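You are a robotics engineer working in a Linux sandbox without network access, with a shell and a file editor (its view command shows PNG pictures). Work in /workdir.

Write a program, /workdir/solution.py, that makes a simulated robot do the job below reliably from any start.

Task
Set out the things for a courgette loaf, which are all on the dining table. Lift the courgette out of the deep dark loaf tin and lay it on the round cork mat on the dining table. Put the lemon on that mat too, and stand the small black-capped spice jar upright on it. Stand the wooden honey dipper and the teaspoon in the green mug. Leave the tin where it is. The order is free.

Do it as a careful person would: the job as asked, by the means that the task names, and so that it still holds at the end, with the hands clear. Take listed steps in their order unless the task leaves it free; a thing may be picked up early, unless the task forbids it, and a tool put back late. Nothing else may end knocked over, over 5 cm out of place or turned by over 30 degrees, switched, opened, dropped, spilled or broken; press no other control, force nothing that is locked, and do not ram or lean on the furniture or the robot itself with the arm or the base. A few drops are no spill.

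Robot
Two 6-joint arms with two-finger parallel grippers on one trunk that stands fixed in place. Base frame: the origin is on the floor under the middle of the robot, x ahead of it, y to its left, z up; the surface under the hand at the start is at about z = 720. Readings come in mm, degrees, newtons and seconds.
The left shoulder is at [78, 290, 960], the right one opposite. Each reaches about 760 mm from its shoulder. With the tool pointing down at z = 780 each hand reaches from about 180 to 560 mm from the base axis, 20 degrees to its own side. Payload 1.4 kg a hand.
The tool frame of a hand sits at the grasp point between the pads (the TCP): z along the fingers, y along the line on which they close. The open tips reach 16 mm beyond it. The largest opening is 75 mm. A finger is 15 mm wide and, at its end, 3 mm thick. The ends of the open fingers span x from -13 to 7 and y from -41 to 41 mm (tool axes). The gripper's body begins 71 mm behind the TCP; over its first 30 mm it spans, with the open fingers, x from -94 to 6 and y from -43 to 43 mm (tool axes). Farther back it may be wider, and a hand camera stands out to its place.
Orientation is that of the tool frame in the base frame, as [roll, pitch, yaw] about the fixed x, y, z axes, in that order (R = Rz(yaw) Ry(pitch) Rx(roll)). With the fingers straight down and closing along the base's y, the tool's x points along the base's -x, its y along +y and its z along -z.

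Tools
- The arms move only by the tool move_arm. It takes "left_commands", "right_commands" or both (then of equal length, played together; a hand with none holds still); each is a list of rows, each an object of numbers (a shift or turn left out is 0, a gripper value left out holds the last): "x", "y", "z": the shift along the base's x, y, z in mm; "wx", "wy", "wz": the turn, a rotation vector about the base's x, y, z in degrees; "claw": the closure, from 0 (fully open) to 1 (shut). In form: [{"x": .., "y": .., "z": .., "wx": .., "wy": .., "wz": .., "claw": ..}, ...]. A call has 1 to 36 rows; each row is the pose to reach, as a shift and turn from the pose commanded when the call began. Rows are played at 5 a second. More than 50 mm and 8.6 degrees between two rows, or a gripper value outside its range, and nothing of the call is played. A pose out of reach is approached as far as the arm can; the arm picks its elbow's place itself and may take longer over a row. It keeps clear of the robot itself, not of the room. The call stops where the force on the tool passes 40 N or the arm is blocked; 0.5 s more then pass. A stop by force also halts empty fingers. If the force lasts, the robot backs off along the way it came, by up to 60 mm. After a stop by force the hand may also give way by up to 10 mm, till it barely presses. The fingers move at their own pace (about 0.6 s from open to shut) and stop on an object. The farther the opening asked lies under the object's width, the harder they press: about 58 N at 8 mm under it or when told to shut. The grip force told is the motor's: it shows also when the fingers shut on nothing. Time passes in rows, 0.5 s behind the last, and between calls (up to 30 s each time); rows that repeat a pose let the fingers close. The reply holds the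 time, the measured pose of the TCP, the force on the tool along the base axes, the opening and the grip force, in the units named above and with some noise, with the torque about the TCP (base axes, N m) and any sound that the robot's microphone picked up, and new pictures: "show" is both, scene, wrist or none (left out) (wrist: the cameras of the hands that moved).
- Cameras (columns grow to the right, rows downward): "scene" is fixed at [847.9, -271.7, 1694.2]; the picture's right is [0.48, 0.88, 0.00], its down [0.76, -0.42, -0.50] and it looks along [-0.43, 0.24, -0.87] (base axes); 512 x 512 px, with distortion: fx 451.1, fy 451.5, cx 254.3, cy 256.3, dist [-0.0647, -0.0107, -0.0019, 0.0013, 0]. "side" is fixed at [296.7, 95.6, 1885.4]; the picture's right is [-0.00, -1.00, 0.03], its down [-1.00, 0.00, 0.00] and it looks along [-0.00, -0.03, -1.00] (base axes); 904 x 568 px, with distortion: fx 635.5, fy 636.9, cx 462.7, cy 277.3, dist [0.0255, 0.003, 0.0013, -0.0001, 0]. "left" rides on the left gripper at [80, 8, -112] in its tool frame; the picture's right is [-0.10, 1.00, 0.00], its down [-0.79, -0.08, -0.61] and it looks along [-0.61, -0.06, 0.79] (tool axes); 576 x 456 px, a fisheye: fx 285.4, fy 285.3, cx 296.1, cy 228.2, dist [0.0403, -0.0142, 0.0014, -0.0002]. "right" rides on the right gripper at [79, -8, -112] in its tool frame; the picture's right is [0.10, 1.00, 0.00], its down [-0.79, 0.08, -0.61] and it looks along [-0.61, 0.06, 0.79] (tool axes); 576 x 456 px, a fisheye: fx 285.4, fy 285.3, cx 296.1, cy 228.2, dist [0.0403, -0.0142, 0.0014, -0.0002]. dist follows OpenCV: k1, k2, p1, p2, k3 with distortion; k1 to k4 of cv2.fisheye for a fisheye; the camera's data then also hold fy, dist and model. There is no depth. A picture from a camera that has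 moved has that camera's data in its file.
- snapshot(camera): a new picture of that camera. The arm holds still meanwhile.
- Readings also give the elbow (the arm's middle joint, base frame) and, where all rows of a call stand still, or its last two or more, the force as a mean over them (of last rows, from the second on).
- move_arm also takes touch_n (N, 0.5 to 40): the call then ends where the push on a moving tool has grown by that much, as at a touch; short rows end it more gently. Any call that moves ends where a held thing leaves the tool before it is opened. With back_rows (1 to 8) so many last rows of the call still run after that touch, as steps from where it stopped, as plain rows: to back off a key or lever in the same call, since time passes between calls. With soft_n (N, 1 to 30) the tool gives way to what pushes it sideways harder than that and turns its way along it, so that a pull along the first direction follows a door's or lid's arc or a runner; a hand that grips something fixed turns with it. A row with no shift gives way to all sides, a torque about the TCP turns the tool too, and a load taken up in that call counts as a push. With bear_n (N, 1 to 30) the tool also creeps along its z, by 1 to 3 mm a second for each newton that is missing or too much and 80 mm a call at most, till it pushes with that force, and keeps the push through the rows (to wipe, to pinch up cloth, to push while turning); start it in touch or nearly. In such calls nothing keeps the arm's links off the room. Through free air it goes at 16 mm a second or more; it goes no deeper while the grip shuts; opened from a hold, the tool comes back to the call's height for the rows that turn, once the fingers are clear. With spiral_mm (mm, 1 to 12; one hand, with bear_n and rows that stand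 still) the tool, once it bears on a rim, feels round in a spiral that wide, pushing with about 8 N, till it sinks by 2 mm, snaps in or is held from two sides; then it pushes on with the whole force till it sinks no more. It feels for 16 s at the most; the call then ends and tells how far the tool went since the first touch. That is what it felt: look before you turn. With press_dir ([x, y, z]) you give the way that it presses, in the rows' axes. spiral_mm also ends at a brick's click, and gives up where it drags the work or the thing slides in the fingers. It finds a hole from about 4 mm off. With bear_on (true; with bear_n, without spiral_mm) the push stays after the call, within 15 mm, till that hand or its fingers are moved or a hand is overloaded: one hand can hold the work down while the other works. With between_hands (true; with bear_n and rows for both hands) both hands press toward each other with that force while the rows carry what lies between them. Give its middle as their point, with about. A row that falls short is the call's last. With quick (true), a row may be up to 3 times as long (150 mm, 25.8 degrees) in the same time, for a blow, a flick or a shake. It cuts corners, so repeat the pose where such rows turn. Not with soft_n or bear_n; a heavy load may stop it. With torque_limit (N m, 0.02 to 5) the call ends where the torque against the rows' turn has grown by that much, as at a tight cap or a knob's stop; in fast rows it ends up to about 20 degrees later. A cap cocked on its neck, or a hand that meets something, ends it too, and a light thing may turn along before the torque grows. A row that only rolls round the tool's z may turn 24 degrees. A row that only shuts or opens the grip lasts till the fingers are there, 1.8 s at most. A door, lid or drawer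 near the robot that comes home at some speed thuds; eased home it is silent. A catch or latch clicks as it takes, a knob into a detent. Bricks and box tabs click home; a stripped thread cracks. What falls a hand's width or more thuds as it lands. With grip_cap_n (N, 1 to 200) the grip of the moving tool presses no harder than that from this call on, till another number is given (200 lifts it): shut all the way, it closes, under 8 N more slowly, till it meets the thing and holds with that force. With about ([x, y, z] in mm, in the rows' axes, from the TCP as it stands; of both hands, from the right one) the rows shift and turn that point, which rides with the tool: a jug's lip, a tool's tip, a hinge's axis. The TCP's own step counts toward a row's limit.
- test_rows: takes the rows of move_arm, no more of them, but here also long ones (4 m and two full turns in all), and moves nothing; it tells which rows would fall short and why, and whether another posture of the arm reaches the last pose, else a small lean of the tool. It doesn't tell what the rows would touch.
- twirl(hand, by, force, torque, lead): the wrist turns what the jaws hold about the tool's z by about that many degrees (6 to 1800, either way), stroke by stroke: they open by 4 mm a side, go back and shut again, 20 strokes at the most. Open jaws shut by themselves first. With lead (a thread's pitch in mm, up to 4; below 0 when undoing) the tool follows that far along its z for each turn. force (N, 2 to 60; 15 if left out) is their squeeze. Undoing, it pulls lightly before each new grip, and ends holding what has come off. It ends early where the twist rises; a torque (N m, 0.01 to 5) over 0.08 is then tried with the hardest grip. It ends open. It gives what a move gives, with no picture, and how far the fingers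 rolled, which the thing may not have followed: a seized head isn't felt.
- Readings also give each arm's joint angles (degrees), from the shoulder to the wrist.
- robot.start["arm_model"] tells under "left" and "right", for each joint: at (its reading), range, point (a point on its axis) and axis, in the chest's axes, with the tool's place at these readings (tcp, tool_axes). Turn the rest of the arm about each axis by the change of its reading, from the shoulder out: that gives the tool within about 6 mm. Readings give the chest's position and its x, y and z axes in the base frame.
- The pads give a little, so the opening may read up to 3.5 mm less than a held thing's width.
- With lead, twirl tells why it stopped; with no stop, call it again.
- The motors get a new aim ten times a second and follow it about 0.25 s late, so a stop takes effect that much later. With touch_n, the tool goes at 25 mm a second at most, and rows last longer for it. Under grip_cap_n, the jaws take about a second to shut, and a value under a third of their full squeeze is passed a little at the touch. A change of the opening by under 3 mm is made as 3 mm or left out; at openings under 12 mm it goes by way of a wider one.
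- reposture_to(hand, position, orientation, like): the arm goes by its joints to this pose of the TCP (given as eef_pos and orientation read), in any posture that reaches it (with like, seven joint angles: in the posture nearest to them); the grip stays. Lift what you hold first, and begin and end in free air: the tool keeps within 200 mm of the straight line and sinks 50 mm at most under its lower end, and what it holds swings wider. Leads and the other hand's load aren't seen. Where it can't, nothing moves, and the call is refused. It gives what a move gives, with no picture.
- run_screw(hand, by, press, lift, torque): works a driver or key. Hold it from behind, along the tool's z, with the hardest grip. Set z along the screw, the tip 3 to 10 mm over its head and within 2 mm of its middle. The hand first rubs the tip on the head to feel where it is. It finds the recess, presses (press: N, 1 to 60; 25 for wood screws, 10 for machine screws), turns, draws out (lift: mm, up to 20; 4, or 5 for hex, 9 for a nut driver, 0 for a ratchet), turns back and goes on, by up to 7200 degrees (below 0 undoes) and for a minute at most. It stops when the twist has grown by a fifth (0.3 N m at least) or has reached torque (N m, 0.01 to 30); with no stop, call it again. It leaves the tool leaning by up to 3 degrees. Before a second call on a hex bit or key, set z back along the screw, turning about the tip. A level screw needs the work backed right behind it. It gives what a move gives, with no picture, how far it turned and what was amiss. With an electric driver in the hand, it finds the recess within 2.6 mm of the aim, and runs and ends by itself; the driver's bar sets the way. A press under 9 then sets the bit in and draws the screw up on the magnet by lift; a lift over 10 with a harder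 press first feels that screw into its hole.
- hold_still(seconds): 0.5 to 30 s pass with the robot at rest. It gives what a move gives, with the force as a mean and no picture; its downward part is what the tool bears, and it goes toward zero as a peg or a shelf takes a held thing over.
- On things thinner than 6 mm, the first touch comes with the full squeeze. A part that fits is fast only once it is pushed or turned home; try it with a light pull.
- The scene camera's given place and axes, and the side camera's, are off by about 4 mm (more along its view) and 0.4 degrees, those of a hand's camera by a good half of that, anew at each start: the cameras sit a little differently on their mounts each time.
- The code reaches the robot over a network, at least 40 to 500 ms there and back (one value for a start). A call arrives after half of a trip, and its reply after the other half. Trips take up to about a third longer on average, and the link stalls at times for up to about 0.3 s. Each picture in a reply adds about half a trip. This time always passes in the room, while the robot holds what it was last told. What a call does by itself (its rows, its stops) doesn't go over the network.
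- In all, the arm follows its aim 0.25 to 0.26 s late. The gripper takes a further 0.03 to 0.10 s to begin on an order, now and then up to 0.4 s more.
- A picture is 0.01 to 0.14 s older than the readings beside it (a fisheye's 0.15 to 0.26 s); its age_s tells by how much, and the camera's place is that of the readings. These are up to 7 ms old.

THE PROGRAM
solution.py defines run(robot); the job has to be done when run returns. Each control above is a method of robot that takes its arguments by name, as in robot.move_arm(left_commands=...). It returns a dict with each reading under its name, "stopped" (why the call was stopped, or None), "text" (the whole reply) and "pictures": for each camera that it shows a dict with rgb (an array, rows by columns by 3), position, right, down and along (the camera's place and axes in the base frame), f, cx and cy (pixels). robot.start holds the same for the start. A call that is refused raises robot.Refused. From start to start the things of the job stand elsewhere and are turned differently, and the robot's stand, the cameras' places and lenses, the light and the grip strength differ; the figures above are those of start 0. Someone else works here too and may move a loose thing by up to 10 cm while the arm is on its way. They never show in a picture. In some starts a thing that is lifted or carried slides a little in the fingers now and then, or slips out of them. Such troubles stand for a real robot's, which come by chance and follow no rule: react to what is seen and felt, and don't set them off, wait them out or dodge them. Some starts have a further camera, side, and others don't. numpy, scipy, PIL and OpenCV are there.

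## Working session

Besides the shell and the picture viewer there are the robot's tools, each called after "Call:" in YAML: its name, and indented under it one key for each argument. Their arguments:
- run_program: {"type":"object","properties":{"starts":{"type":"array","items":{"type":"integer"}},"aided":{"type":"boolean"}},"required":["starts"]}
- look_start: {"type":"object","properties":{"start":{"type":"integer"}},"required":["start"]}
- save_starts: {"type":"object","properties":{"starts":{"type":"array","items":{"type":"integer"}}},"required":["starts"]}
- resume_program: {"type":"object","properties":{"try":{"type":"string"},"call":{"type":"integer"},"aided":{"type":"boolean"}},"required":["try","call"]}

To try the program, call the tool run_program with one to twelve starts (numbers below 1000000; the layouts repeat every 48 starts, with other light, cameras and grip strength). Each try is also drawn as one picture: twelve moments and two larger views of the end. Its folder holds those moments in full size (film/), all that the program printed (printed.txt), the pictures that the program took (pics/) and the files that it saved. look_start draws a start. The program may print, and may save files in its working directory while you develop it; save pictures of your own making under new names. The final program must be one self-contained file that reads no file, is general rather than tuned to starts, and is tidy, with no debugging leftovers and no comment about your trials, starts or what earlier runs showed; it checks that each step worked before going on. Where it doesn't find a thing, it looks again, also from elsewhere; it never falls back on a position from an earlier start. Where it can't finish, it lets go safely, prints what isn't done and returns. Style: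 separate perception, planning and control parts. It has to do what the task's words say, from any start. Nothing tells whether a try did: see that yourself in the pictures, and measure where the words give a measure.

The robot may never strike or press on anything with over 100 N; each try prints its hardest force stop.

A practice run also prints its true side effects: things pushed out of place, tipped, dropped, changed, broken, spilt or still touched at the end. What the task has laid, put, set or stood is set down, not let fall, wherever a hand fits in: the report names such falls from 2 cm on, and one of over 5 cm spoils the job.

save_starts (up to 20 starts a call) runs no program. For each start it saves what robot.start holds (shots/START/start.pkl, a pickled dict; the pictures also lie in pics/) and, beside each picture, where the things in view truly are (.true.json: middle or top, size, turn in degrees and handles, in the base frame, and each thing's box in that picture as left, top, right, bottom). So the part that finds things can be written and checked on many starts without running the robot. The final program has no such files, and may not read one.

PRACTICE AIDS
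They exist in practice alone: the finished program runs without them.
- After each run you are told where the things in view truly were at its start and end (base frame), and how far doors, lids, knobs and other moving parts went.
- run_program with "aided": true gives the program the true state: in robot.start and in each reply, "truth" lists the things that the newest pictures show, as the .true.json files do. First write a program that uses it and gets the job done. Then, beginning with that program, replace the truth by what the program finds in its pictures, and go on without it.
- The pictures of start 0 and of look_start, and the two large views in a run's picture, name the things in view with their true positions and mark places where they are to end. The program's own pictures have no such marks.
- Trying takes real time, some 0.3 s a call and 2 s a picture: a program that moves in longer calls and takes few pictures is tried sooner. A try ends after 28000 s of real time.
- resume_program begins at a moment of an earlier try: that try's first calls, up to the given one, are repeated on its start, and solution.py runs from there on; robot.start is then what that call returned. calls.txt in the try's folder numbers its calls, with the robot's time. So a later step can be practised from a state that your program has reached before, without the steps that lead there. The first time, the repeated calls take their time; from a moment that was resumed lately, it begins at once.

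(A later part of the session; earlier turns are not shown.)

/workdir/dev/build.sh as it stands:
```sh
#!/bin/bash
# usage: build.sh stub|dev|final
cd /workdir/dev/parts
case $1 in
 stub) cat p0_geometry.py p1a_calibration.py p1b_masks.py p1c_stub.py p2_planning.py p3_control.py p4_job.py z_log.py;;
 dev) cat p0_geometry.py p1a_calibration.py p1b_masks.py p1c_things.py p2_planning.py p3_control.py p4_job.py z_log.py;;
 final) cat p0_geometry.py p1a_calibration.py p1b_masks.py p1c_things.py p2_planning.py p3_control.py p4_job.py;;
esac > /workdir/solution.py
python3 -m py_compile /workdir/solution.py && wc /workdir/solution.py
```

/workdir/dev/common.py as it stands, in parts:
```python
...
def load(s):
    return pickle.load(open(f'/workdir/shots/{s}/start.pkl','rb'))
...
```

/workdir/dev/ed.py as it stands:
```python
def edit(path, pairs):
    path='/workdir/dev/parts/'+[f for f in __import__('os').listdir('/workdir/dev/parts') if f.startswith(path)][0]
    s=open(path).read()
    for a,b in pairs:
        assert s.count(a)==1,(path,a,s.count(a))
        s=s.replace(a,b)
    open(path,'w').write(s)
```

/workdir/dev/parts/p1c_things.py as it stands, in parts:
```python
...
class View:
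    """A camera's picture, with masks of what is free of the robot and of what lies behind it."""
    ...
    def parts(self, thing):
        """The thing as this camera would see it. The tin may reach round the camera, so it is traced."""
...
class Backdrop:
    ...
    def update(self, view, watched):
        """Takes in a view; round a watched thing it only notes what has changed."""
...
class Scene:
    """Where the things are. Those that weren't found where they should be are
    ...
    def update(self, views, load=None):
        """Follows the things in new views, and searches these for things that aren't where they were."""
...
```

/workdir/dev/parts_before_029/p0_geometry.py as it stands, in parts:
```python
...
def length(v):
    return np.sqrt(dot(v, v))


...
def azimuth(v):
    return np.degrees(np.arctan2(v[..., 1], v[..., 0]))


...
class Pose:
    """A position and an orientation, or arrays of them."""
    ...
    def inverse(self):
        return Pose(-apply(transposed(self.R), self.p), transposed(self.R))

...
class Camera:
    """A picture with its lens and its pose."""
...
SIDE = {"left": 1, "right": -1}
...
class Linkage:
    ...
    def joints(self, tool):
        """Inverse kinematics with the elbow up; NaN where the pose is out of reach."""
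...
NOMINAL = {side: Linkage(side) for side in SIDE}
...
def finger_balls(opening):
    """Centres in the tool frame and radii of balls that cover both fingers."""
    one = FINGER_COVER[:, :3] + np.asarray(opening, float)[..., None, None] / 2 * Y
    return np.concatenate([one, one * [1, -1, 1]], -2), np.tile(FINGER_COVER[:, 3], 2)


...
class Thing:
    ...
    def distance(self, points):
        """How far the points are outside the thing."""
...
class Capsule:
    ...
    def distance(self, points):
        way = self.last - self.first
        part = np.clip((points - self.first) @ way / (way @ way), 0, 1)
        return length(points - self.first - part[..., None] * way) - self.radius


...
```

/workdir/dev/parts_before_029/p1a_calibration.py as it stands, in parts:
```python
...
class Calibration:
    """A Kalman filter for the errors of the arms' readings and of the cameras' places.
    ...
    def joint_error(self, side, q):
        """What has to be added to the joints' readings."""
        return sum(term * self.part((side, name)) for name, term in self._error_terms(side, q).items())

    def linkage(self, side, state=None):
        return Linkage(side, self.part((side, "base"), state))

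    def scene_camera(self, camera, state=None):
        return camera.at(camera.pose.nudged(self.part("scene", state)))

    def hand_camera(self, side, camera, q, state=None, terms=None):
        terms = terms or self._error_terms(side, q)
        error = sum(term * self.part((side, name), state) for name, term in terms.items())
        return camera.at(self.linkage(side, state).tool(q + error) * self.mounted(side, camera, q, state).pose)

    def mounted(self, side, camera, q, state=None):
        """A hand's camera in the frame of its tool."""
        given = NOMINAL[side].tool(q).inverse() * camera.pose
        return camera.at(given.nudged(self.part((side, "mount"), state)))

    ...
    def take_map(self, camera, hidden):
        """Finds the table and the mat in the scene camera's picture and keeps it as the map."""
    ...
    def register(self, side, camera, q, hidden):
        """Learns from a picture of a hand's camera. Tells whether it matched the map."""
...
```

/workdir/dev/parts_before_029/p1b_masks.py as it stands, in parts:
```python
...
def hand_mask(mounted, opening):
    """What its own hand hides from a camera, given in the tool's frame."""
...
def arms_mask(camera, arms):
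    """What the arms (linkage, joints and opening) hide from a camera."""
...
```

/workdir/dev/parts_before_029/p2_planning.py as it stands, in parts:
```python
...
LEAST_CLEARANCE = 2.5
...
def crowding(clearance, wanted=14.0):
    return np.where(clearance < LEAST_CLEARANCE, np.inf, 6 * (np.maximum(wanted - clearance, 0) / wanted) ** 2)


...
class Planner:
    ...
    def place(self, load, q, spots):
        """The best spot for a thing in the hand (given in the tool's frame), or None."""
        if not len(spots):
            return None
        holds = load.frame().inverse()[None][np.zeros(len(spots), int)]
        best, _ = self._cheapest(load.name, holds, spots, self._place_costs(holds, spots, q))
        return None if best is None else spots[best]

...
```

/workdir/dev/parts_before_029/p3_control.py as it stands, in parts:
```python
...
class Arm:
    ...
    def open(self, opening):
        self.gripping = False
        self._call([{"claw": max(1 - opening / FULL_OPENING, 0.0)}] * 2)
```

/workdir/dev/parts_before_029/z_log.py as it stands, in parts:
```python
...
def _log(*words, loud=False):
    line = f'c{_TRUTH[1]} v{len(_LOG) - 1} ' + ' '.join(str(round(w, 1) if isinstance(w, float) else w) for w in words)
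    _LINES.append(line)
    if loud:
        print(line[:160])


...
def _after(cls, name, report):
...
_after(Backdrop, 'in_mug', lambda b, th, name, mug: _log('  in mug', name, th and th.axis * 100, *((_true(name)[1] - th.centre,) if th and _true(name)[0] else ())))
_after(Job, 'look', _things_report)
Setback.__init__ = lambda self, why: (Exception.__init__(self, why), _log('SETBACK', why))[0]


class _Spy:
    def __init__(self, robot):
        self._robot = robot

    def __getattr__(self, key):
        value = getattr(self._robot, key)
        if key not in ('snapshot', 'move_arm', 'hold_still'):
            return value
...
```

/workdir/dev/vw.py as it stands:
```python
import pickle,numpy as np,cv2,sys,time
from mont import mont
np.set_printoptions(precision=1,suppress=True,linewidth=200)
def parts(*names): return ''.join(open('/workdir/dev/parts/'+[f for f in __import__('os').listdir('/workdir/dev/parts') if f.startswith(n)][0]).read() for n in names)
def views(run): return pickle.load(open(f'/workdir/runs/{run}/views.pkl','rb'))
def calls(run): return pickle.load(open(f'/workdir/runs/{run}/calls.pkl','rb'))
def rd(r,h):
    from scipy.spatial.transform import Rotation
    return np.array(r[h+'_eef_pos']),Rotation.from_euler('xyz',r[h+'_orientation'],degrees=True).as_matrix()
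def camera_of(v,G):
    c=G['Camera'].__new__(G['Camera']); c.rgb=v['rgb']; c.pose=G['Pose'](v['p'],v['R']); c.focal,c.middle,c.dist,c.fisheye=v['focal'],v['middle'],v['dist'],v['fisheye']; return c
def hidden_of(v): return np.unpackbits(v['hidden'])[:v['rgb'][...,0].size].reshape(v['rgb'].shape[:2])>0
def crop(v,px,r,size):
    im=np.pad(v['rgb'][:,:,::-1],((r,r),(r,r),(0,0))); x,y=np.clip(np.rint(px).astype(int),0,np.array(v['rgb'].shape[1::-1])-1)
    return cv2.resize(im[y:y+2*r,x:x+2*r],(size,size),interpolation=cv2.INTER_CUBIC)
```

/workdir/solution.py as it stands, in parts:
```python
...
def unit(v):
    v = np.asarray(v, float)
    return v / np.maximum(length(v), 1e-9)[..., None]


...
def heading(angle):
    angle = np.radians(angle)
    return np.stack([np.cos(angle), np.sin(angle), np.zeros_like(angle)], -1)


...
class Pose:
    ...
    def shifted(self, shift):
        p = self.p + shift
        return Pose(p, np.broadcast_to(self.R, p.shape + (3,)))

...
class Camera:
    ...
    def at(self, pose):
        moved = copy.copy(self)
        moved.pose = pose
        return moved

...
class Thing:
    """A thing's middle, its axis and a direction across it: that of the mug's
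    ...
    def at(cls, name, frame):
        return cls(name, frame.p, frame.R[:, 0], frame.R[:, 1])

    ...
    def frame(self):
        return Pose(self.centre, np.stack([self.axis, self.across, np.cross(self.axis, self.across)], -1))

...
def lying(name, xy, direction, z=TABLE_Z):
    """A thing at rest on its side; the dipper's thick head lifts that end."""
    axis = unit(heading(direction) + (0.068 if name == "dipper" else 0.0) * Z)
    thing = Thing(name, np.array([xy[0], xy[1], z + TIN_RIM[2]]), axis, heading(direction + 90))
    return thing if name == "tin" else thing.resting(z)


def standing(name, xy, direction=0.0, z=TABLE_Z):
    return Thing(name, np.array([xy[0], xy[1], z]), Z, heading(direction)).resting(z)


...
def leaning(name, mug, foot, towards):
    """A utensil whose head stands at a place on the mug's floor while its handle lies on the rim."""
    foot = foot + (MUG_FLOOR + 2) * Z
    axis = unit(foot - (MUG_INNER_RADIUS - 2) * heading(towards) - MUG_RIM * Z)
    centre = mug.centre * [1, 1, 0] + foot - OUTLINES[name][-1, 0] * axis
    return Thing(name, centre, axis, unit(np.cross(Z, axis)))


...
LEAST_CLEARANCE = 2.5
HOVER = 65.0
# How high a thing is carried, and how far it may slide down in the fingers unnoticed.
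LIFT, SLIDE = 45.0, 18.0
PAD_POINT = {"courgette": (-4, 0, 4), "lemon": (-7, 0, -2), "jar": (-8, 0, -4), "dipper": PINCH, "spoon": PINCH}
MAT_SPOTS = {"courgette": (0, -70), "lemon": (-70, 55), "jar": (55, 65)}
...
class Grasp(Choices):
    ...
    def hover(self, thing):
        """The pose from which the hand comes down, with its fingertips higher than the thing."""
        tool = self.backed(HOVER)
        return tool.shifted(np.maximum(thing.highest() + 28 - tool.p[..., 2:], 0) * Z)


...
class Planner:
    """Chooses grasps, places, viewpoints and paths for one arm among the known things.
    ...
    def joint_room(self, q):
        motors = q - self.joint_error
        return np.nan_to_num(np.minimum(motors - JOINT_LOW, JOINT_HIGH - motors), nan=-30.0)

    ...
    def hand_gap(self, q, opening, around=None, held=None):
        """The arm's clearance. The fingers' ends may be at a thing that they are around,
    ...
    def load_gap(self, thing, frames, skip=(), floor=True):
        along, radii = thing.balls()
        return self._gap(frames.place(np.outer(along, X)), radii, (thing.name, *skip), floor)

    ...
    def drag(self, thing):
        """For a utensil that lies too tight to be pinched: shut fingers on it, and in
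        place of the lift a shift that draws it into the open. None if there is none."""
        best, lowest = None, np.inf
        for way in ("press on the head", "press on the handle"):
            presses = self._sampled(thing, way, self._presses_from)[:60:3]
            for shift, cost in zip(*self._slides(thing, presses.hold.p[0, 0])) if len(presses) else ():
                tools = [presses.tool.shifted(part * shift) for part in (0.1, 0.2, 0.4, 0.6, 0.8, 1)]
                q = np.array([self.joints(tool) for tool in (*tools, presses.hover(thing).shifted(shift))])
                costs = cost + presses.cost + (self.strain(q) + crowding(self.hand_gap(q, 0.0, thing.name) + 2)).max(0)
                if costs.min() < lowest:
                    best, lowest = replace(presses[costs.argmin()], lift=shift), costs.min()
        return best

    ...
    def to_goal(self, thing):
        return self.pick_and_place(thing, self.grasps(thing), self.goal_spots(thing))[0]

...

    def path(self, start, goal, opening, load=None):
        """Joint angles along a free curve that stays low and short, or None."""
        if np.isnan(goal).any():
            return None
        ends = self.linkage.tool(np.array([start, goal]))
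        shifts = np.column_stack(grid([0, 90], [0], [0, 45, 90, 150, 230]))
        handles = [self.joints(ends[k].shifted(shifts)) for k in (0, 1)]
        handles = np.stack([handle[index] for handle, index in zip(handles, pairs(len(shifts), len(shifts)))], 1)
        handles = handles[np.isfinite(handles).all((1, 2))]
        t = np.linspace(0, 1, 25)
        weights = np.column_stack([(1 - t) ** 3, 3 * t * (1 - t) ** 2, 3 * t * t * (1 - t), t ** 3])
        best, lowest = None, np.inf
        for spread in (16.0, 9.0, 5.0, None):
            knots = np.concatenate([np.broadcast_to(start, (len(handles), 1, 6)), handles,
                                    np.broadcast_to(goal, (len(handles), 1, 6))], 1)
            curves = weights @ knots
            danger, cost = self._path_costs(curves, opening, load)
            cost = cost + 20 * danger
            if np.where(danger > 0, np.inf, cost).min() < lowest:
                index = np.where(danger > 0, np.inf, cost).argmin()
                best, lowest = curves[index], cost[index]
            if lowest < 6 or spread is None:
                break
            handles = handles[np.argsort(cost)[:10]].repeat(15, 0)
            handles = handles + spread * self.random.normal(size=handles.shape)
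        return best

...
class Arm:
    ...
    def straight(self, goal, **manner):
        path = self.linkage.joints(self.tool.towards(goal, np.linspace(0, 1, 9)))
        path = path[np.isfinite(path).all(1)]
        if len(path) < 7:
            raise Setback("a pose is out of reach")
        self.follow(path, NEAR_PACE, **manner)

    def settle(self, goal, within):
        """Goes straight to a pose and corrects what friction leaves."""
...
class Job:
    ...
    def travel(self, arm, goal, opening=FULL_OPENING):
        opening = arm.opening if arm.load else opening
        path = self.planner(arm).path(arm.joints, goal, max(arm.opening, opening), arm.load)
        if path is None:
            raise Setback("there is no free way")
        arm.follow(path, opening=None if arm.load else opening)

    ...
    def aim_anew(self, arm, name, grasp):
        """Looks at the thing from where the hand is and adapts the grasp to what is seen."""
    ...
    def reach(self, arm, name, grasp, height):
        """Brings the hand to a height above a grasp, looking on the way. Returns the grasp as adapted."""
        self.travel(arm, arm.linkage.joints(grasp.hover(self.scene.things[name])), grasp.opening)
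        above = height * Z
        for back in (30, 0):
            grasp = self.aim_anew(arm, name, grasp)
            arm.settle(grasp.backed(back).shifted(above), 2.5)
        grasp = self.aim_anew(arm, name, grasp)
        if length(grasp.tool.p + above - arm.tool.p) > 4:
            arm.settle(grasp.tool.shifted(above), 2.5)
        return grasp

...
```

```bash
cd /workdir/dev; cat parts/p3_control.py
```

```text
# ----------------------------------------------------------------------------
# Control
# ----------------------------------------------------------------------------

MOST_ROWS = 36
# Paces: the most that the tool shifts, that it turns and that a joint turns in one row.
FREE_PACE, LOADED_PACE, NEAR_PACE = (42.0, 7.5, 12.0), (30.0, 6.5, 9.0), (11.0, 3.5, 2.0)
FRICTION = np.array([0.26, 0.065, 0.1, 0.25, 0.35, 0.32])
FRICTION_PER_NM = np.array([0.0, 0.07, 0.08, 0.17, 0.15, 0.0])
ON_THE_TABLE = {"bear_n": 3, "press_dir": [0, 0, -1]}


class Setback(Exception):
    """A step did not work as planned."""


class Arm:
    """Drives one arm and its gripper. Poses and joint angles are the true ones,
    as far as the calibration knows them."""

    def __init__(self, robot, side, calibration):
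        self.robot = robot
        self.side = side
        self.calibration = calibration
        self.reply = robot.start
        self.lag = np.zeros(6)
        self.load = None
        self.gripping = self.slipped = False

    @property
    def reading(self):
        axes = Rotation.from_euler("xyz", self.reply[f"{self.side}_orientation"], degrees=True).as_matrix()
        return Pose(np.array(self.reply[f"{self.side}_eef_pos"], float), axes)

    @property
    def motors(self):
        angles, mirror = self.reply[f"{self.side}_joint angles"], -SIDE[self.side]
        coarse = np.array([mirror * angles[0], angles[1], angles[3], angles[4],
                           mirror * (angles[5] - 90), mirror * angles[6]])
        fine = NOMINAL[self.side].joints(self.reading)
        return fine if (np.abs(fine - coarse) < 1).all() else coarse

    @property
    def joint_error(self):
        return self.calibration.joint_error(self.side, self.motors)

    @property
    def joints(self):
        return self.motors + self.joint_error

    @property
    def linkage(self):
        return self.calibration.linkage(self.side)

    @property
    def tool(self):
        return self.linkage.tool(self.joints)

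    @property
    def opening(self):
        return self.reply[f"{self.side}_gripper_width"]

    @property
    def squeeze(self):
        return self.reply[f"{self.side}_finger_force"]

    def _call(self, rows, **options):
        try:
            self.reply = self.robot.move_arm(**{f"{self.side}_commands": rows}, **options)
        except self.robot.Refused as refusal:
            raise Setback(f"a move was refused: {refusal}") from refusal
        if self.reply["stopped"]:
            self.slipped |= "left the tool" in self.reply["stopped"]
            raise Setback(f"a move was stopped: {self.reply['stopped']}")

    def _friction(self, motors):
        """The angles by which the joints trail their commands."""
        return FRICTION + FRICTION_PER_NM * np.abs(NOMINAL[self.side].torques(motors, 0.0))

    def _play(self, commands, opening=None, pressing=False, **options):
        """Plays joint commands. In free air the lag behind them can only be friction's."""
        claw = {} if opening is None else {"claw": float(np.clip(1 - opening / FULL_OPENING, 0, 1))}
        while len(commands):
            origin, poses = NOMINAL[self.side].tool(self.motors + self.lag), NOMINAL[self.side].tool(commands)
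            steps = np.hstack([poses.p - origin.p, rotation_vector(poses.R @ origin.R.T)])[:MOST_ROWS]
            count = np.append(length(steps[:, 3:]) < 160, False).argmin()
            self.lag = np.zeros(6)
            self._call([dict(zip(("x", "y", "z", "wx", "wy", "wz"), step.tolist()), **claw) for step in steps[:count]],
                       **options)
            most = np.inf if pressing else self._friction(self.motors) + 0.3
            self.lag, commands = np.clip(commands[count - 1] - self.motors, -most, most), commands[count:]
            if length(self.reading.p - poses.p[count - 1]) > 60:
                raise Setback("the arm fell short of its aim")

    def follow(self, path, pace=None, **manner):
        """Follows joint angles, with a soft start and stop. Each joint's command leads by its friction."""
        pace = pace or (FREE_PACE if self.load is None else LOADED_PACE)
        path = np.array([q - self.calibration.joint_error(self.side, q - self.joint_error) for q in path])
        path[0], lags = self.motors, [self.lag]
        for before, after in zip(path, path[1:]):
            band, lag = self._friction(after), lags[-1]
            lags.append(np.clip(lag + 3 * (after - before), np.minimum(-band, lag), np.maximum(band, lag)))
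        path = path + lags
        poses = NOMINAL[self.side].tool(path)
        steps = [length(np.diff(poses.p, axis=0)), length(rotation_vector(poses.R[1:] @ transposed(poses.R[:-1]))),
                 np.abs(np.diff(path, axis=0)).max(1)]
        progress = np.append(0, np.cumsum((np.transpose(steps) / pace).max(1) + 1e-6))
        rows = np.arange(int(np.ceil(progress[-1])) + 2)
        speeds = np.minimum(np.minimum(rows, rows[::-1]) + 0.5, 2)
        moments = progress[-1] * np.cumsum(speeds) / speeds.sum()
        self._play(np.column_stack([np.interp(moments, progress, q) for q in path.T]), **manner)

    def straight(self, goal, **manner):
        path = self.linkage.joints(self.tool.towards(goal, np.linspace(0, 1, 9)))
        path = path[np.isfinite(path).all(1)]
        if len(path) < 7:
            raise Setback("a pose is out of reach")
        self.follow(path, NEAR_PACE, **manner)

    def settle(self, goal, within):
        """Goes straight to a pose and corrects what friction leaves."""
        misses = []
        for attempt in range(6):
            self.straight(goal)
            misses.append(goal.p - self.tool.p)
            if length(misses[-1]) < within + 0.6 * attempt:
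                break
            if attempt > 1 and length(sum(misses[-3:])) > 30:
                raise Setback("something holds the hand back")

    def land(self, goal):
        """Sinks through a pose, step by step, till what the hand holds bears it up."""
        self.straight(goal.shifted(28 * Z))
        for height in np.arange(21, -30, -7):
            before = self.tool.p[2]
            self.straight(goal.shifted(height * Z), pressing=True)
            if self.tool.p[2] > max(goal.p[2] + height + 4, before - 3):
                return self.relax()
        raise Setback("nothing bears it up")

    def relax(self):
        """Takes back what the command lies beyond the arm."""
        self._play(self.motors[None])

    def bear_down(self):
        """Sets the fingertips lightly on the table."""
        self._call([{"z": 0.0}] * 6, **ON_THE_TABLE)

    def grip(self, force, on_the_table=False):
        """Shuts the fingers, which they do slowly under a small force."""
        self.gripping, self.slipped = True, False
        rows = [{"claw": 1.0}] * (14 if force < 8 else 8)
        self._call(rows, grip_cap_n=force, **(ON_THE_TABLE if on_the_table else {}))

    def open(self, opening):
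        self.gripping = False
        self._call([{"claw": max(1 - opening / FULL_OPENING, 0.0)}] * 2)
```

```bash
cd /workdir/dev; cat > t88.py <<'EOF'
# replay of the calibration in a try without a log
from data import *
import json
exec(parts('p0','p1a','p1b','p1c_th','p2'))
np.set_printoptions(precision=1,suppress=True,linewidth=200)
D='/workdir/runs/029_start2034/pics/'
def pic(n):
    p=json.load(open(D+n+'.json')); p['rgb']=cv2.imread(D+n+'.png')[:,:,::-1].copy(); return Camera(p)
st=pickle.load(open('/workdir/shots/2034/start.pkl','rb'))
mount={s:Pose(*rd(st,s)).inverse()*Camera(st['pictures'][s]).pose for s in SIDE}
cal=Calibration()
PARK={'left':np.array([60.0,-5,95,80,0,0]),'right':np.array([-60.0,-5,95,80,0,0])}; Q=dict(PARK)
tool=lambda s: cal.linkage(s).tool(Q[s]+cal.joint_error(s,Q[s]))
def view(n,opening=75.):
    name=n.split('_')[1]; cam=pic(n)
    if name!='scene': Q.update(PARK); Q[name]=NOMINAL[name].joints(cam.pose*mount[name].inverse())
    others=[(cal.linkage(s),Q[s]+cal.joint_error(s,Q[s]),75.) for s in SIDE if s!=name]
    if name=='scene':
        h=arms_mask(cal.scene_camera(cam),others)
        if cal.map is None: cal.take_map(cam,h)
        return View(name,cal.scene_camera(cam),h,cal)
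    h=hand_mask(cal.mounted(name,cam,Q[name]),opening)|arms_mask(cal.hand_camera(name,cam,Q[name]),others)
    b=tool(name); ok=cal.register(name,cam,Q[name],h); a=tool(name)
    if name=='left': print(n,ok,'q',Q[name],'believed',b.p,'after',a.p,'z',a.R[:,2]*100,'y',a.R[:,1]*100)
    return View(name,cal.hand_camera(name,cam,Q[name]),h,cal)
names=sorted(f[:-4] for f in os.listdir(D) if f.endswith('png') and not f.startswith('000'))
sc=Scene(cal); sc.update([view(n) for n in names[:7]])
print({k:(t.centre,round(float(azimuth(t.axis)))) for k,t in sc.things.items()})
for n in names[7:]:
    k=int(n[:3])
    if k>154: break
    cal.load['right']=.25 if 34<=k<=39 else .11 if 65<=k<=69 else .1 if 97<=k<=101 else 0
    v=view(n,36. if k>=147 else 8. if 129<=k<=137 else 75.)
    if k==145: pickle.dump((cal,sc.things,dict(Q)),open('s2034.pkl','wb'))
    if k>=147:
        s='left'; q=Q[s]+cal.joint_error(s,Q[s]); f,r=finger_balls(36.); c=tool(s).place(f)
        print('   tips',tool(s).place(np.array([[0,18,16],[0,-18,16.]])).ravel(),'gap',(sc.things['tin'].distance(c)-r).min())
EOF
echo
```

```text
(no output)
```

Call:
save_starts:
  starts: [2034]

```text
shots/2034: start.pkl, pics/000_scene.true.json, pics/000_right.true.json, pics/000_left.true.json, pics/000_side.true.json
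```

```bash
cd /workdir/dev; python3 t88.py
```

```text
006_left True q [  10.9   38.9   71.2   65.9   21.9 -100. ] believed [530.  286.2 926.7] after [526.1 287.2 927.6] z [ 12.8 -38.  -91.6] y [-93.7 -34.8   1.3]
009_left True q [-17.   31.6  82.2  67.1  20.7 -86.6] believed [409.8  89.  928.9] after [412.3  90.1 927.6] z [-13.5 -35.6 -92.5] y [-94.2  33.4   0.9]
011_left True q [ -2.7  15.8 105.2  74.8  13.1 -39.8] believed [291.8 223.2 928.7] after [294.5 223.3 927.7] z [-28.5 -24.5 -92.7] y [-63.5  77.2  -0.9]
{'mat': (array([ 510.3, -231.3,  723. ]), 0), 'tin': (array([369.4, 107.6, 755. ]), 90), 'mug': (array([653.3, 152.5, 764. ]), 0), 'orange': (array([699.1,  48.1, 755. ]), 0), 'lemon': (array([206.6, -33.1, 748.8]), 62), 'courgette': (array([371.4, 107.2, 747.5]), -90), 'jar': (array([493.4,  19.9, 762.5]), 0), 'dipper': (array([527.1, 277.8, 728.5]), -47), 'spoon': (array([256.3, 119.2, 726.7]), -98)}
117_left True q [   9.8   34.9  103.6   33.1    5.8 -106.8] believed [487.7 314.1 801. ] after [487.8 313.  801.6] z [ 15.1 -10.8 -98.3] y [-88.9 -45.1  -8.6]
121_left True q [   9.3   39.4  104.    28.     5.6 -107.1] believed [493.1 310.9 772.7] after [493.2 310.2 771.7] z [ 15.4 -10.6 -98.2] y [-89.  -44.8  -9.1]
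123_left True q [   9.    44.2  103.4   23.7    5.6 -107.3] believed [497.5 308.5 742.5] after [497.4 308.7 742.6] z [ 15.4 -10.7 -98.2] y [-89.  -44.6  -9.1]
129_left True q [   9.1   39.1  102.2   29.1    6.  -107.3] believed [501.5 309.3 780.6] after [501.7 308.  780.2] z [ 16.9 -11.5 -97.9] y [-88.9 -44.6 -10.2]
132_left True q [-16.1  40.4  84.2 -13.  -11.5  -5.4] believed [675.  153.8 936.9] after [675.1 156.2 936.2] z [ 91.9  -7.8 -38.6] y [ 7.8 99.7 -1.5]
136_left True q [-16.5  42.4  91.4 -22.5 -11.4  -5.7] believed [664.8 154.5 894.2] after [664.4 154.5 893.3] z [ 91.8  -8.6 -38.7] y [ 8.4 99.6 -2.1]
144_left True q [ -2.2  41.1  79.7  27.7  19.6 -91.5] believed [602.3 184.1 900.3] after [602.3 181.8 899.9] z [ 45.4 -37.9 -80.6] y [-87.    0.6 -49.3]
147_left True q [ -2.3  14.1 155.7   1.3  34.4 -99.7] believed [276.9 160.8 803.3] after [282.1 160.2 806.7] z [ 10.2 -59.4 -79.8] y [-99.3 -10.1  -5.2]
   tips [265.8 148.9 793.  301.6 152.5 794.9] gap 2.1473264769961995
152_left False q [  -9.    23.3  157.4   -6.4   30.7 -106.5] believed [257.9 145.2 767.8] after [257.8 145.2 767.7] z [  0.3 -54.3 -84. ] y [-99.4  -9.1   5.5]
   tips [239.9 134.9 755.3 275.7 138.2 753.3] gap 10.600474695087449
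154_left True q [ -13.5   32.4  156.2  -16.4   31.1 -109.7] believed [256.7 127.8 744.6] after [254.1 128.8 743.9] z [ -1.7 -55.3 -83.3] y [-99.7  -5.7   5.8]
   tips [235.9 119.  731.7 271.8 121.  729.6] gap 8.064733783095217
```

```bash
cd /workdir/dev; cat > t89.py <<'EOF'
from data import *
exec(parts('p0','p1a','p1b','p1c_th','p2'))
np.set_printoptions(precision=1,suppress=True,linewidth=220)
cal,things,Q=pickle.load(open('s2034.pkl','rb'))
sc=Scene(cal); sc.things=things; things['dipper']=leaning('dipper',things['mug'],-25*X,0.)
q0=Q['left']+cal.joint_error('left',Q['left'])
for seed in range(5):
    sc.looks=seed; P=Planner(cal.linkage('left'),cal.joint_error('left',Q['left']),sc,[],0.); g=P.to_goal(things['spoon']); P.leeway=2
    h=g.hover(things['spoon']); path=P.path(q0,P.joints(h),75.)
    if path is None: print('no path'); continue
    print(seed,h.p,h.R[:,2]*100,g.opening); print('  gap',P.hand_gap(path,75.)[-12:],'\n  gap at its own opening',P.hand_gap(path,g.opening)[-12:]); print('  ',P.linkage.tool(path).p[-7:].ravel())
EOF
python3 t89.py; sed -n 420,470p ../solution.py
```

```text
0 [258.4 140.9 800.3] [  2.5  11.9 -99.3] 22.63020556163942
  gap [50.  50.  50.  50.  49.  43.5 38.  32.2 24.7 15.5  6.3  5.7] 
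  gap at its own opening [50.  50.  50.  50.  50.  45.  38.4 31.1 23.8 16.3 11.4  5.7]
   [353.7 122.5 849.3 335.4 124.8 842.5 318.  127.7 835.2 301.6 130.9 827.2 286.1 134.3 818.8 271.7 137.7 809.8 258.4 140.9 800.3]
1 [258.1 142.  800.2] [  2.7  13.9 -99. ] 21.530588237869175
  gap [50.  50.  50.  50.  50.  50.  49.6 42.1 34.7 27.1 18.3  7.4] 
  gap at its own opening [50.  50.  50.  50.  50.  50.  49.6 42.1 34.7 27.1 19.4 11.3]
   [371.1 114.9 903.9 353.2 116.4 892.4 335.4 118.9 878.5 317.4 122.4 862.  298.9 127.2 843.2 279.3 133.6 822.4 258.1 142.  800.2]
2 [265.5 172.  799.2] [ -6.8 -25.2 -96.5] 20.0
  gap [50.  50.  50.  50.  50.  49.1 41.1 33.3 25.9 18.8  7.7  1.1] 
  gap at its own opening [50.  50.  50.  50.  50.  49.1 41.1 33.3 25.9 18.8 12.1  5.7]
   [349.3 157.8 869.7 336.2 159.3 861.4 323.  160.8 851.6 309.6 162.6 840.4 295.7 164.9 827.8 281.  168.  814.  265.5 172.  799.2]
        along = (points - self.centre) @ self.axis
        across = np.sqrt(np.maximum(dot(points - self.centre, points - self.centre) - along ** 2, 0))
        radial = across - self.radius_at(along)
        if self.name == "mug":
            radial = np.maximum(radial, MUG_INNER_RADIUS - across)
        distance = box_distance(np.stack([radial, np.abs(along) - self.outline[-1, 0]], -1))
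        if self.name == "mug":
            for up, out, radius in MUG_HANDLE:
                distance = np.minimum(distance, length(points - self.centre - up * Z - out * self.across) - radius)
        return distance


@dataclass
class Capsule:
    """A rounded rod."""
    first: np.ndarray
    last: np.ndarray
    radius: float

    def distance(self, points):
        way = self.last - self.first
        part = np.clip((points - self.first) @ way / (way @ way), 0, 1)
        return length(points - self.first - part[..., None] * way) - self.radius


def box_distance(excess):
    return length(np.maximum(excess, 0)) + np.minimum(excess.max(-1), 0)


def behind_box(eye, points, centre, half):
    """Whether a box stands between the eye and the points."""
    way = points - eye + 1e-9
    first, second = ((centre + sign * half - eye) / way for sign in (-1, 1))
    enters, leaves = np.minimum(first, second).max(-1), np.maximum(first, second).min(-1)
    return (enters < leaves) & (enters < 1) & (leaves > 0)


def behind_beam(eye, points):
    return behind_box(eye, points, BEAM_CENTRE, BEAM_HALF - 1)


def lying(name, xy, direction, z=TABLE_Z):
    """A thing at rest on its side; the dipper's thick head lifts that end."""
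    axis = unit(heading(direction) + (0.068 if name == "dipper" else 0.0) * Z)
    thing = Thing(name, np.array([xy[0], xy[1], z + TIN_RIM[2]]), axis, heading(direction + 90))
    return thing if name == "tin" else thing.resting(z)


def standing(name, xy, direction=0.0, z=TABLE_Z):
    return Thing(name, np.array([xy[0], xy[1], z]), Z, heading(direction)).resting(z)
Traceback (most recent call last):
  File "/workdir/dev/t89.py", line 9, in <module>
    h=g.hover(things['spoon']); path=P.path(q0,P.joints(h),75.)
      ^^^^^^^
AttributeError: 'NoneType' object has no attribute 'hover'
```

```bash
cd /workdir/dev; cat > t90.py <<'EOF'
# nudges of the tin, mug and orange; clearance at both ends of long free moves
from data import *
exec(parts('p0','p1a','p1b','p1c_th','p2'))
np.set_printoptions(precision=1,suppress=True,linewidth=220)
for d in sorted(glob.glob('/workdir/runs/'+sys.argv[1]+'_*')):
    run=os.path.basename(d)
    if not os.path.exists(d+'/views.pkl'): continue
    V=views(run); out=[]
    for n in ('tin','mug','orange'):
        seq=[(i,v['things'][n]) for i,v in enumerate(V) if n in v['things'] and i>=12]
        a,b=seq[0][1],seq[-1][1]; dd=b['centre']-a['centre']; an=(azimuth(b['across'])-azimuth(a['across'])+90)%180-90
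        if length(dd)>3 or n=='tin' and abs(an)>1.5:
            j=np.argmax([length(y[1]['centre']-x[1]['centre']) for x,y in zip(seq,seq[1:])])
            out.append((n,dd[:2],round(float(an),1),'at view',seq[j][0]))
    L=open(d+'/log.txt').read().splitlines()
    big=[l for l in L if ' miss ' in l and np.linalg.norm([float(x) for x in l.split('[')[1].rstrip(']').split()])>9]
    if out or big: print(run,out,big)
EOF
python3 t90.py '02[2-68]'
```

```text
022_start100 [('orange', array([3.1, 0.1]), 8.0, 'at view', 13)] []
022_start101 [('orange', array([ 3.4, -0. ]), 1.5, 'at view', 25)] []
022_start103 [('tin', array([-3.8,  0.8]), 0.3, 'at view', 13)] []
022_start105 [('tin', array([-4.4, -2.1]), 0.0, 'at view', 40)] []
022_start106 [('tin', array([-3.7,  2.2]), 0.0, 'at view', 45), ('orange', array([2.3, 2. ]), 4.2, 'at view', 29)] []
023_start110 [('tin', array([-5.1,  0.8]), -0.4, 'at view', 42)] []
023_start115 [('tin', array([-2.7,  1.9]), -0.0, 'at view', 49)] []
023_start116 [('orange', array([2.6, 2.1]), 11.7, 'at view', 25)] []
023_start117 [('tin', array([-4.6,  1.8]), 0.4, 'at view', 15)] []
024_start118 [('tin', array([-6. ,  4.3]), -0.1, 'at view', 45)] []
024_start119 [('tin', array([-5.4, -0.4]), -0.7, 'at view', 13)] []
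024_start120 [('tin', array([0.4, 1.8]), -1.8, 'at view', 16), ('mug', array([3. , 0.8]), -0.3, 'at view', 25)] []
024_start121 [('tin', array([-3.1,  2.5]), -0.1, 'at view', 47)] []
024_start122 [('mug', array([-3.1, -2.6]), 26.6, 'at view', 13)] []
024_start123 [('tin', array([-5. , -0.9]), 0.1, 'at view', 13)] []
024_start127 [('mug', array([-6.1,  0.9]), -34.4, 'at view', 13)] []
025_start132 [('mug', array([-3.4,  2.2]), 2.3, 'at view', 25)] []
025_start134 [('tin', array([-4.7, -0.5]), 0.4, 'at view', 45)] []
026_start141 [('tin', array([-3.4, -0.1]), -0.0, 'at view', 49)] []
026_start144 [('tin', array([3.6, 0.3]), 0.1, 'at view', 19), ('orange', array([3. , 0.5]), 19.7, 'at view', 33)] []
026_start145 [('orange', array([3. , 1.3]), 22.1, 'at view', 28)] []
028_start1005 [('tin', array([-6. ,  2.5]), 0.2, 'at view', 55)] []
```

```bash
cd /workdir/dev; cp -r parts parts_before_030; cp ../solution.py final_029.py; python3 - <<'EOF'
from ed import edit
edit('p2',[
("""HOVER = 65.0
""","""HOVER = 65.0
# The clearance that a quick move should have at its ends, where the arm may stray by a centimetre.
TIGHT, ROOMY = 20.0, 28.0
"""),
("""    def path(self, start, goal, opening, load=None):
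        \"\"\"Joint angles along a free curve that stays low and short, or None.\"\"\"
""","""    def standoff(self, tool, opening, load=None):
        \"\"\"A short, safe shift from a tight place to a roomier one; zero if there is no need or no way.\"\"\"
        ways = unit(np.vstack([Z, -tool.R[:, 2], *(heading(np.arange(0, 360, 45)) + up * Z for up in (2.5, 1, 0.2))]))
        distances = np.arange(0, 101, 10)[:, None]
        shifts = distances[..., None] * ways
        tools = tool.shifted(shifts)
        q = self.joints(tools)
        gap, room = self.hand_gap(q, opening), self.joint_room(q).min(-1)
        if load is not None:
            gap = np.minimum(gap, self.load_gap(load, tools * load.frame(), floor=False))
        safe = np.minimum.accumulate((gap > np.minimum(gap[0], 12) - 1) & (room >= np.minimum(room[0], 2)))
        merit = np.where(safe, np.minimum(gap, ROOMY) - 0.1 * distances, -np.inf)
        return shifts.reshape(-1, 3)[merit.argmax() if gap[0, 0] < TIGHT else 0]

    def path(self, start, goal, openings, load=None):
        \"\"\"Joint angles along a free curve that stays low and short, or None.
        The fingers go from the first opening to the second on the way.\"\"\"
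"""),
("""        best, lowest = None, np.inf
        for spread in (16.0, 9.0, 5.0, None):
""","""        opening = np.where(t < 0.7, max(openings), openings[1])
        best, lowest = None, np.inf
        for spread in (16.0, 9.0, 5.0, None):
"""),
])
edit('p4',[
("""        opening = arm.opening if arm.load else opening
        path = self.planner(arm).path(arm.joints, goal, max(arm.opening, opening), arm.load)
""","""        \"\"\"Goes to joint angles; out of a tight place it first goes slowly.\"\"\"
        planner = self.planner(arm)
        standoff = planner.standoff(arm.tool, arm.opening, arm.load)
        if standoff.any():
            arm.straight(arm.tool.shifted(standoff))
        path = planner.path(arm.joints, goal, (arm.opening, arm.opening if arm.load else opening), arm.load)
"""),
("""        self.travel(arm, arm.linkage.joints(grasp.hover(self.scene.things[name])), grasp.opening)
        above = height * Z
""","""        hover = grasp.hover(self.scene.things[name])
        standoff, above = self.planner(arm).standoff(hover, grasp.opening), height * Z
        self.travel(arm, arm.linkage.joints(hover.shifted(standoff)), grasp.opening)
        if standoff.any():
            grasp = self.aim_anew(arm, name, grasp)
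            for shift in (standoff, 0):
                arm.settle(grasp.hover(self.scene.things[name]).shifted(shift), 4)
"""),
])
edit('z_log',[
("""_after(Job, 'look', _things_report)
""","""_after(Job, 'look', _things_report)
def _standoff_report(p, shift, tool, opening, load=None):
    def gap(t):
        g = p.hand_gap(p.joints(t), opening)
        return float(g if load is None else min(g, p.load_gap(load, t * load.frame(), floor=False)))
    if gap(tool) < TIGHT:
        _log('  standoff', 'loaded' if load else 'empty', shift, gap(tool), gap(tool.shifted(shift)))
_after(Planner, 'standoff', _standoff_report)
_after(Planner, 'path', lambda p, path, start, goal, openings, load=None: path is not None and _log('  path least gap', float(p.hand_gap(path, openings[1]).min())))
_after(Job, 'travel', lambda job, _, arm, goal, *a: _log('  arrived', arm.tool.p - arm.linkage.tool(goal).p))
"""),
])
EOF
cat > t89.py <<'EOF'
from data import *
exec(parts('p0','p1a','p1b','p1c_th','p2'))
np.set_printoptions(precision=1,suppress=True,linewidth=220)
cal,things,Q=pickle.load(open('s2034.pkl','rb'))
sc=Scene(cal); sc.things=things; things['dipper']=leaning('dipper',things['mug'],-25*X,0.)
for n,xy in (('courgette',(510,-300)),('lemon',(438,-180))): things[n]=lying(n,xy,0.,726)
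things['jar']=standing('jar',(559,-157),0.,726)
q0=Q['left']+cal.joint_error('left',Q['left'])
for seed in range(8):
    sc.looks=seed; P=Planner(cal.linkage('left'),cal.joint_error('left',Q['left']),sc,[],0.); g=P.to_goal(things['spoon']); P.leeway=2
    if g is None: print('no grasp'); continue
    h=g.hover(things['spoon']); t=time.time(); s=P.standoff(h,g.opening); t=time.time()-t; path=P.path(q0,P.joints(h.shifted(s)),(75.,g.opening))
    if path is None: print('no path'); continue
    print(seed,h.p,h.R[:,2]*100,g.opening,'standoff',s,t,'hover gap',P.hand_gap(P.joints(h),g.opening)); print('  gap at its own opening',P.hand_gap(path,g.opening)[-12:])
    load=Thing.at('spoon',g.hold.inverse()); sp=things.pop('spoon'); print('  out',g.lift,P.standoff(g.tool.shifted(g.lift),7.,load)); things['spoon']=sp
EOF
python3 t89.py
```

```text
0 [258.6 135.  800.5] [  0.9  10.8 -99.4] 27.02993514521505 standoff [49.5  0.  49.5] 0.008738040924072266 hover gap 11.779453904924708
  gap at its own opening [50.  50.  50.  50.  50.  49.2 43.  37.7 33.3 29.9 27.9 27.1]
  out [ 0.  0. 45.] [0. 0. 0.]
1 [258.1 142.  800.2] [  2.7  13.9 -99. ] 21.530588237869175 standoff [ 30.  -30.   42.4] 0.008493661880493164 hover gap 11.287943314144172
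  gap at its own opening [50.  50.  48.8 47.2 47.5 46.  43.3 42.4 41.6 40.7 38.7 30.1]
  out [ 0.  0. 45.] [ -0.  -19.6   3.9]
no grasp
no grasp
4 [260.7 129.7 800.8] [ -2.3  14.1 -99. ] 29.065245016367978 standoff [0. 0. 0.] 0.008423089981079102 hover gap 24.96131779012063
  gap at its own opening [50.  50.  50.  49.4 42.5 36.6 31.8 28.1 25.6 24.3 24.1 25. ]
  out [ 0.  0. 45.] [0. 0. 0.]
no grasp
6 [255.3 125.9 800.6] [  3.4   9.6 -99.5] 22.82744505502263 standoff [63.6  0.  63.6] 0.009882926940917969 hover gap 8.839470411979036
  gap at its own opening [50.  50.  50.  50.  50.  50.  45.2 39.9 35.6 32.4 30.3 29.6]
  out [ 0.  0. 45.] [ 6.9 -6.9  2. ]
7 [257.1 133.5 800.3] [  2.8  11.9 -99.3] 20.108308723642878 standoff [63.6  0.  63.6] 0.009709358215332031 hover gap 9.10617373549782
  gap at its own opening [50.  50.  50.  50.  50.  50.  45.8 40.6 36.3 33.1 31.  30.3]
  out [ 0.  0. 45.] [ 6.9 -6.9  2. ]
```

```bash
cd /workdir/dev; python3 - <<'EOF'
from ed import edit
edit('p2',[
("""    def standoff(self, tool, opening, load=None):
""","""    def standoff(self, tool, openings, load=None):
"""),
("""        gap, room = self.hand_gap(q, opening), self.joint_room(q).min(-1)
""","""        gap, room = np.min([self.hand_gap(q, opening) for opening in openings], 0), self.joint_room(q).min(-1)
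"""),
("""        merit = np.where(safe, np.minimum(gap, ROOMY) - 0.1 * distances, -np.inf)
        return shifts.reshape(-1, 3)[merit.argmax() if gap[0, 0] < TIGHT else 0]
""","""        merit = np.minimum(gap, ROOMY) - 0.1 * distances - np.cumsum(crowding(np.maximum(gap, LEAST_CLEARANCE)), 0)
        return shifts.reshape(-1, 3)[np.where(safe, merit, -np.inf).argmax() if gap[0, 0] < TIGHT else 0]
"""),
])
edit('p4',[
("""        planner = self.planner(arm)
        standoff = planner.standoff(arm.tool, arm.opening, arm.load)
""","""        planner, openings = self.planner(arm), (arm.opening, arm.opening if arm.load else opening)
        standoff = planner.standoff(arm.tool, openings, arm.load)
"""),
("""        path = planner.path(arm.joints, goal, (arm.opening, arm.opening if arm.load else opening), arm.load)
""","""        path = planner.path(arm.joints, goal, openings, arm.load)
"""),
("""standoff(hover, grasp.opening), height * Z""","""standoff(hover, [grasp.opening]), height * Z"""),
])
edit('z_log',[
("""def _standoff_report(p, shift, tool, opening, load=None):""","""def _standoff_report(p, shift, tool, openings, load=None):"""),
("""        g = p.hand_gap(p.joints(t), opening)
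""","""        g = min(p.hand_gap(p.joints(t), opening) for opening in openings)
"""),
("""'loaded' if load else 'empty'""","""'in' if len(openings) == 1 else 'loaded' if load else 'empty'"""),
])
EOF
sed -i 's/P.standoff(h,g.opening)/P.standoff(h,[g.opening])/; s/shifted(g.lift),7.,load/shifted(g.lift),[7.],load/' t89.py; python3 t89.py; ./build.sh dev; awk 'length>120' parts/p*.py
```

```text
0 [258.6 135.  800.5] [  0.9  10.8 -99.4] 27.02993514521505 standoff [49.5  0.  49.5] 0.009005308151245117 hover gap 11.779453904924708
  gap at its own opening [50.  50.  50.  50.  50.  49.2 43.  37.7 33.3 29.9 27.9 27.1]
  out [ 0.  0. 45.] [0. 0. 0.]
1 [258.1 142.  800.2] [  2.7  13.9 -99. ] 21.530588237869175 standoff [ 30.  -30.   42.4] 0.008794069290161133 hover gap 11.287943314144172
  gap at its own opening [50.  50.  48.8 47.2 47.5 46.  43.3 42.4 41.6 40.7 38.7 30.1]
  out [ 0.  0. 45.] [ -0.  -19.6   3.9]
no grasp
no grasp
4 [260.7 129.7 800.8] [ -2.3  14.1 -99. ] 29.065245016367978 standoff [0. 0. 0.] 0.008980512619018555 hover gap 24.96131779012063
  gap at its own opening [50.  50.  50.  49.4 42.5 36.6 31.8 28.1 25.6 24.3 24.1 25. ]
  out [ 0.  0. 45.] [0. 0. 0.]
no grasp
6 [255.3 125.9 800.6] [  3.4   9.6 -99.5] 22.82744505502263 standoff [63.6  0.  63.6] 0.009411096572875977 hover gap 8.839470411979036
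  gap at its own opening [50.  50.  50.  50.  50.  50.  45.2 39.9 35.6 32.4 30.3 29.6]
  out [ 0.  0. 45.] [ 6.9 -6.9  2. ]
7 [257.1 133.5 800.3] [  2.8  11.9 -99.3] 20.108308723642878 standoff [63.6  0.  63.6] 0.009183883666992188 hover gap 9.10617373549782
  gap at its own opening [50.  50.  50.  50.  50.  50.  45.8 40.6 36.3 33.1 31.  30.3]
  out [ 0.  0. 45.] [ 6.9 -6.9  2. ]
  2530  14643 127417 /workdir/solution.py
TRUE_NAMES = {'courgette': 'courgette', 'round place mat': 'mat', 'lemon': 'lemon', 'jar of cinnamon': 'jar', 'honey dipper': 'dipper',
```

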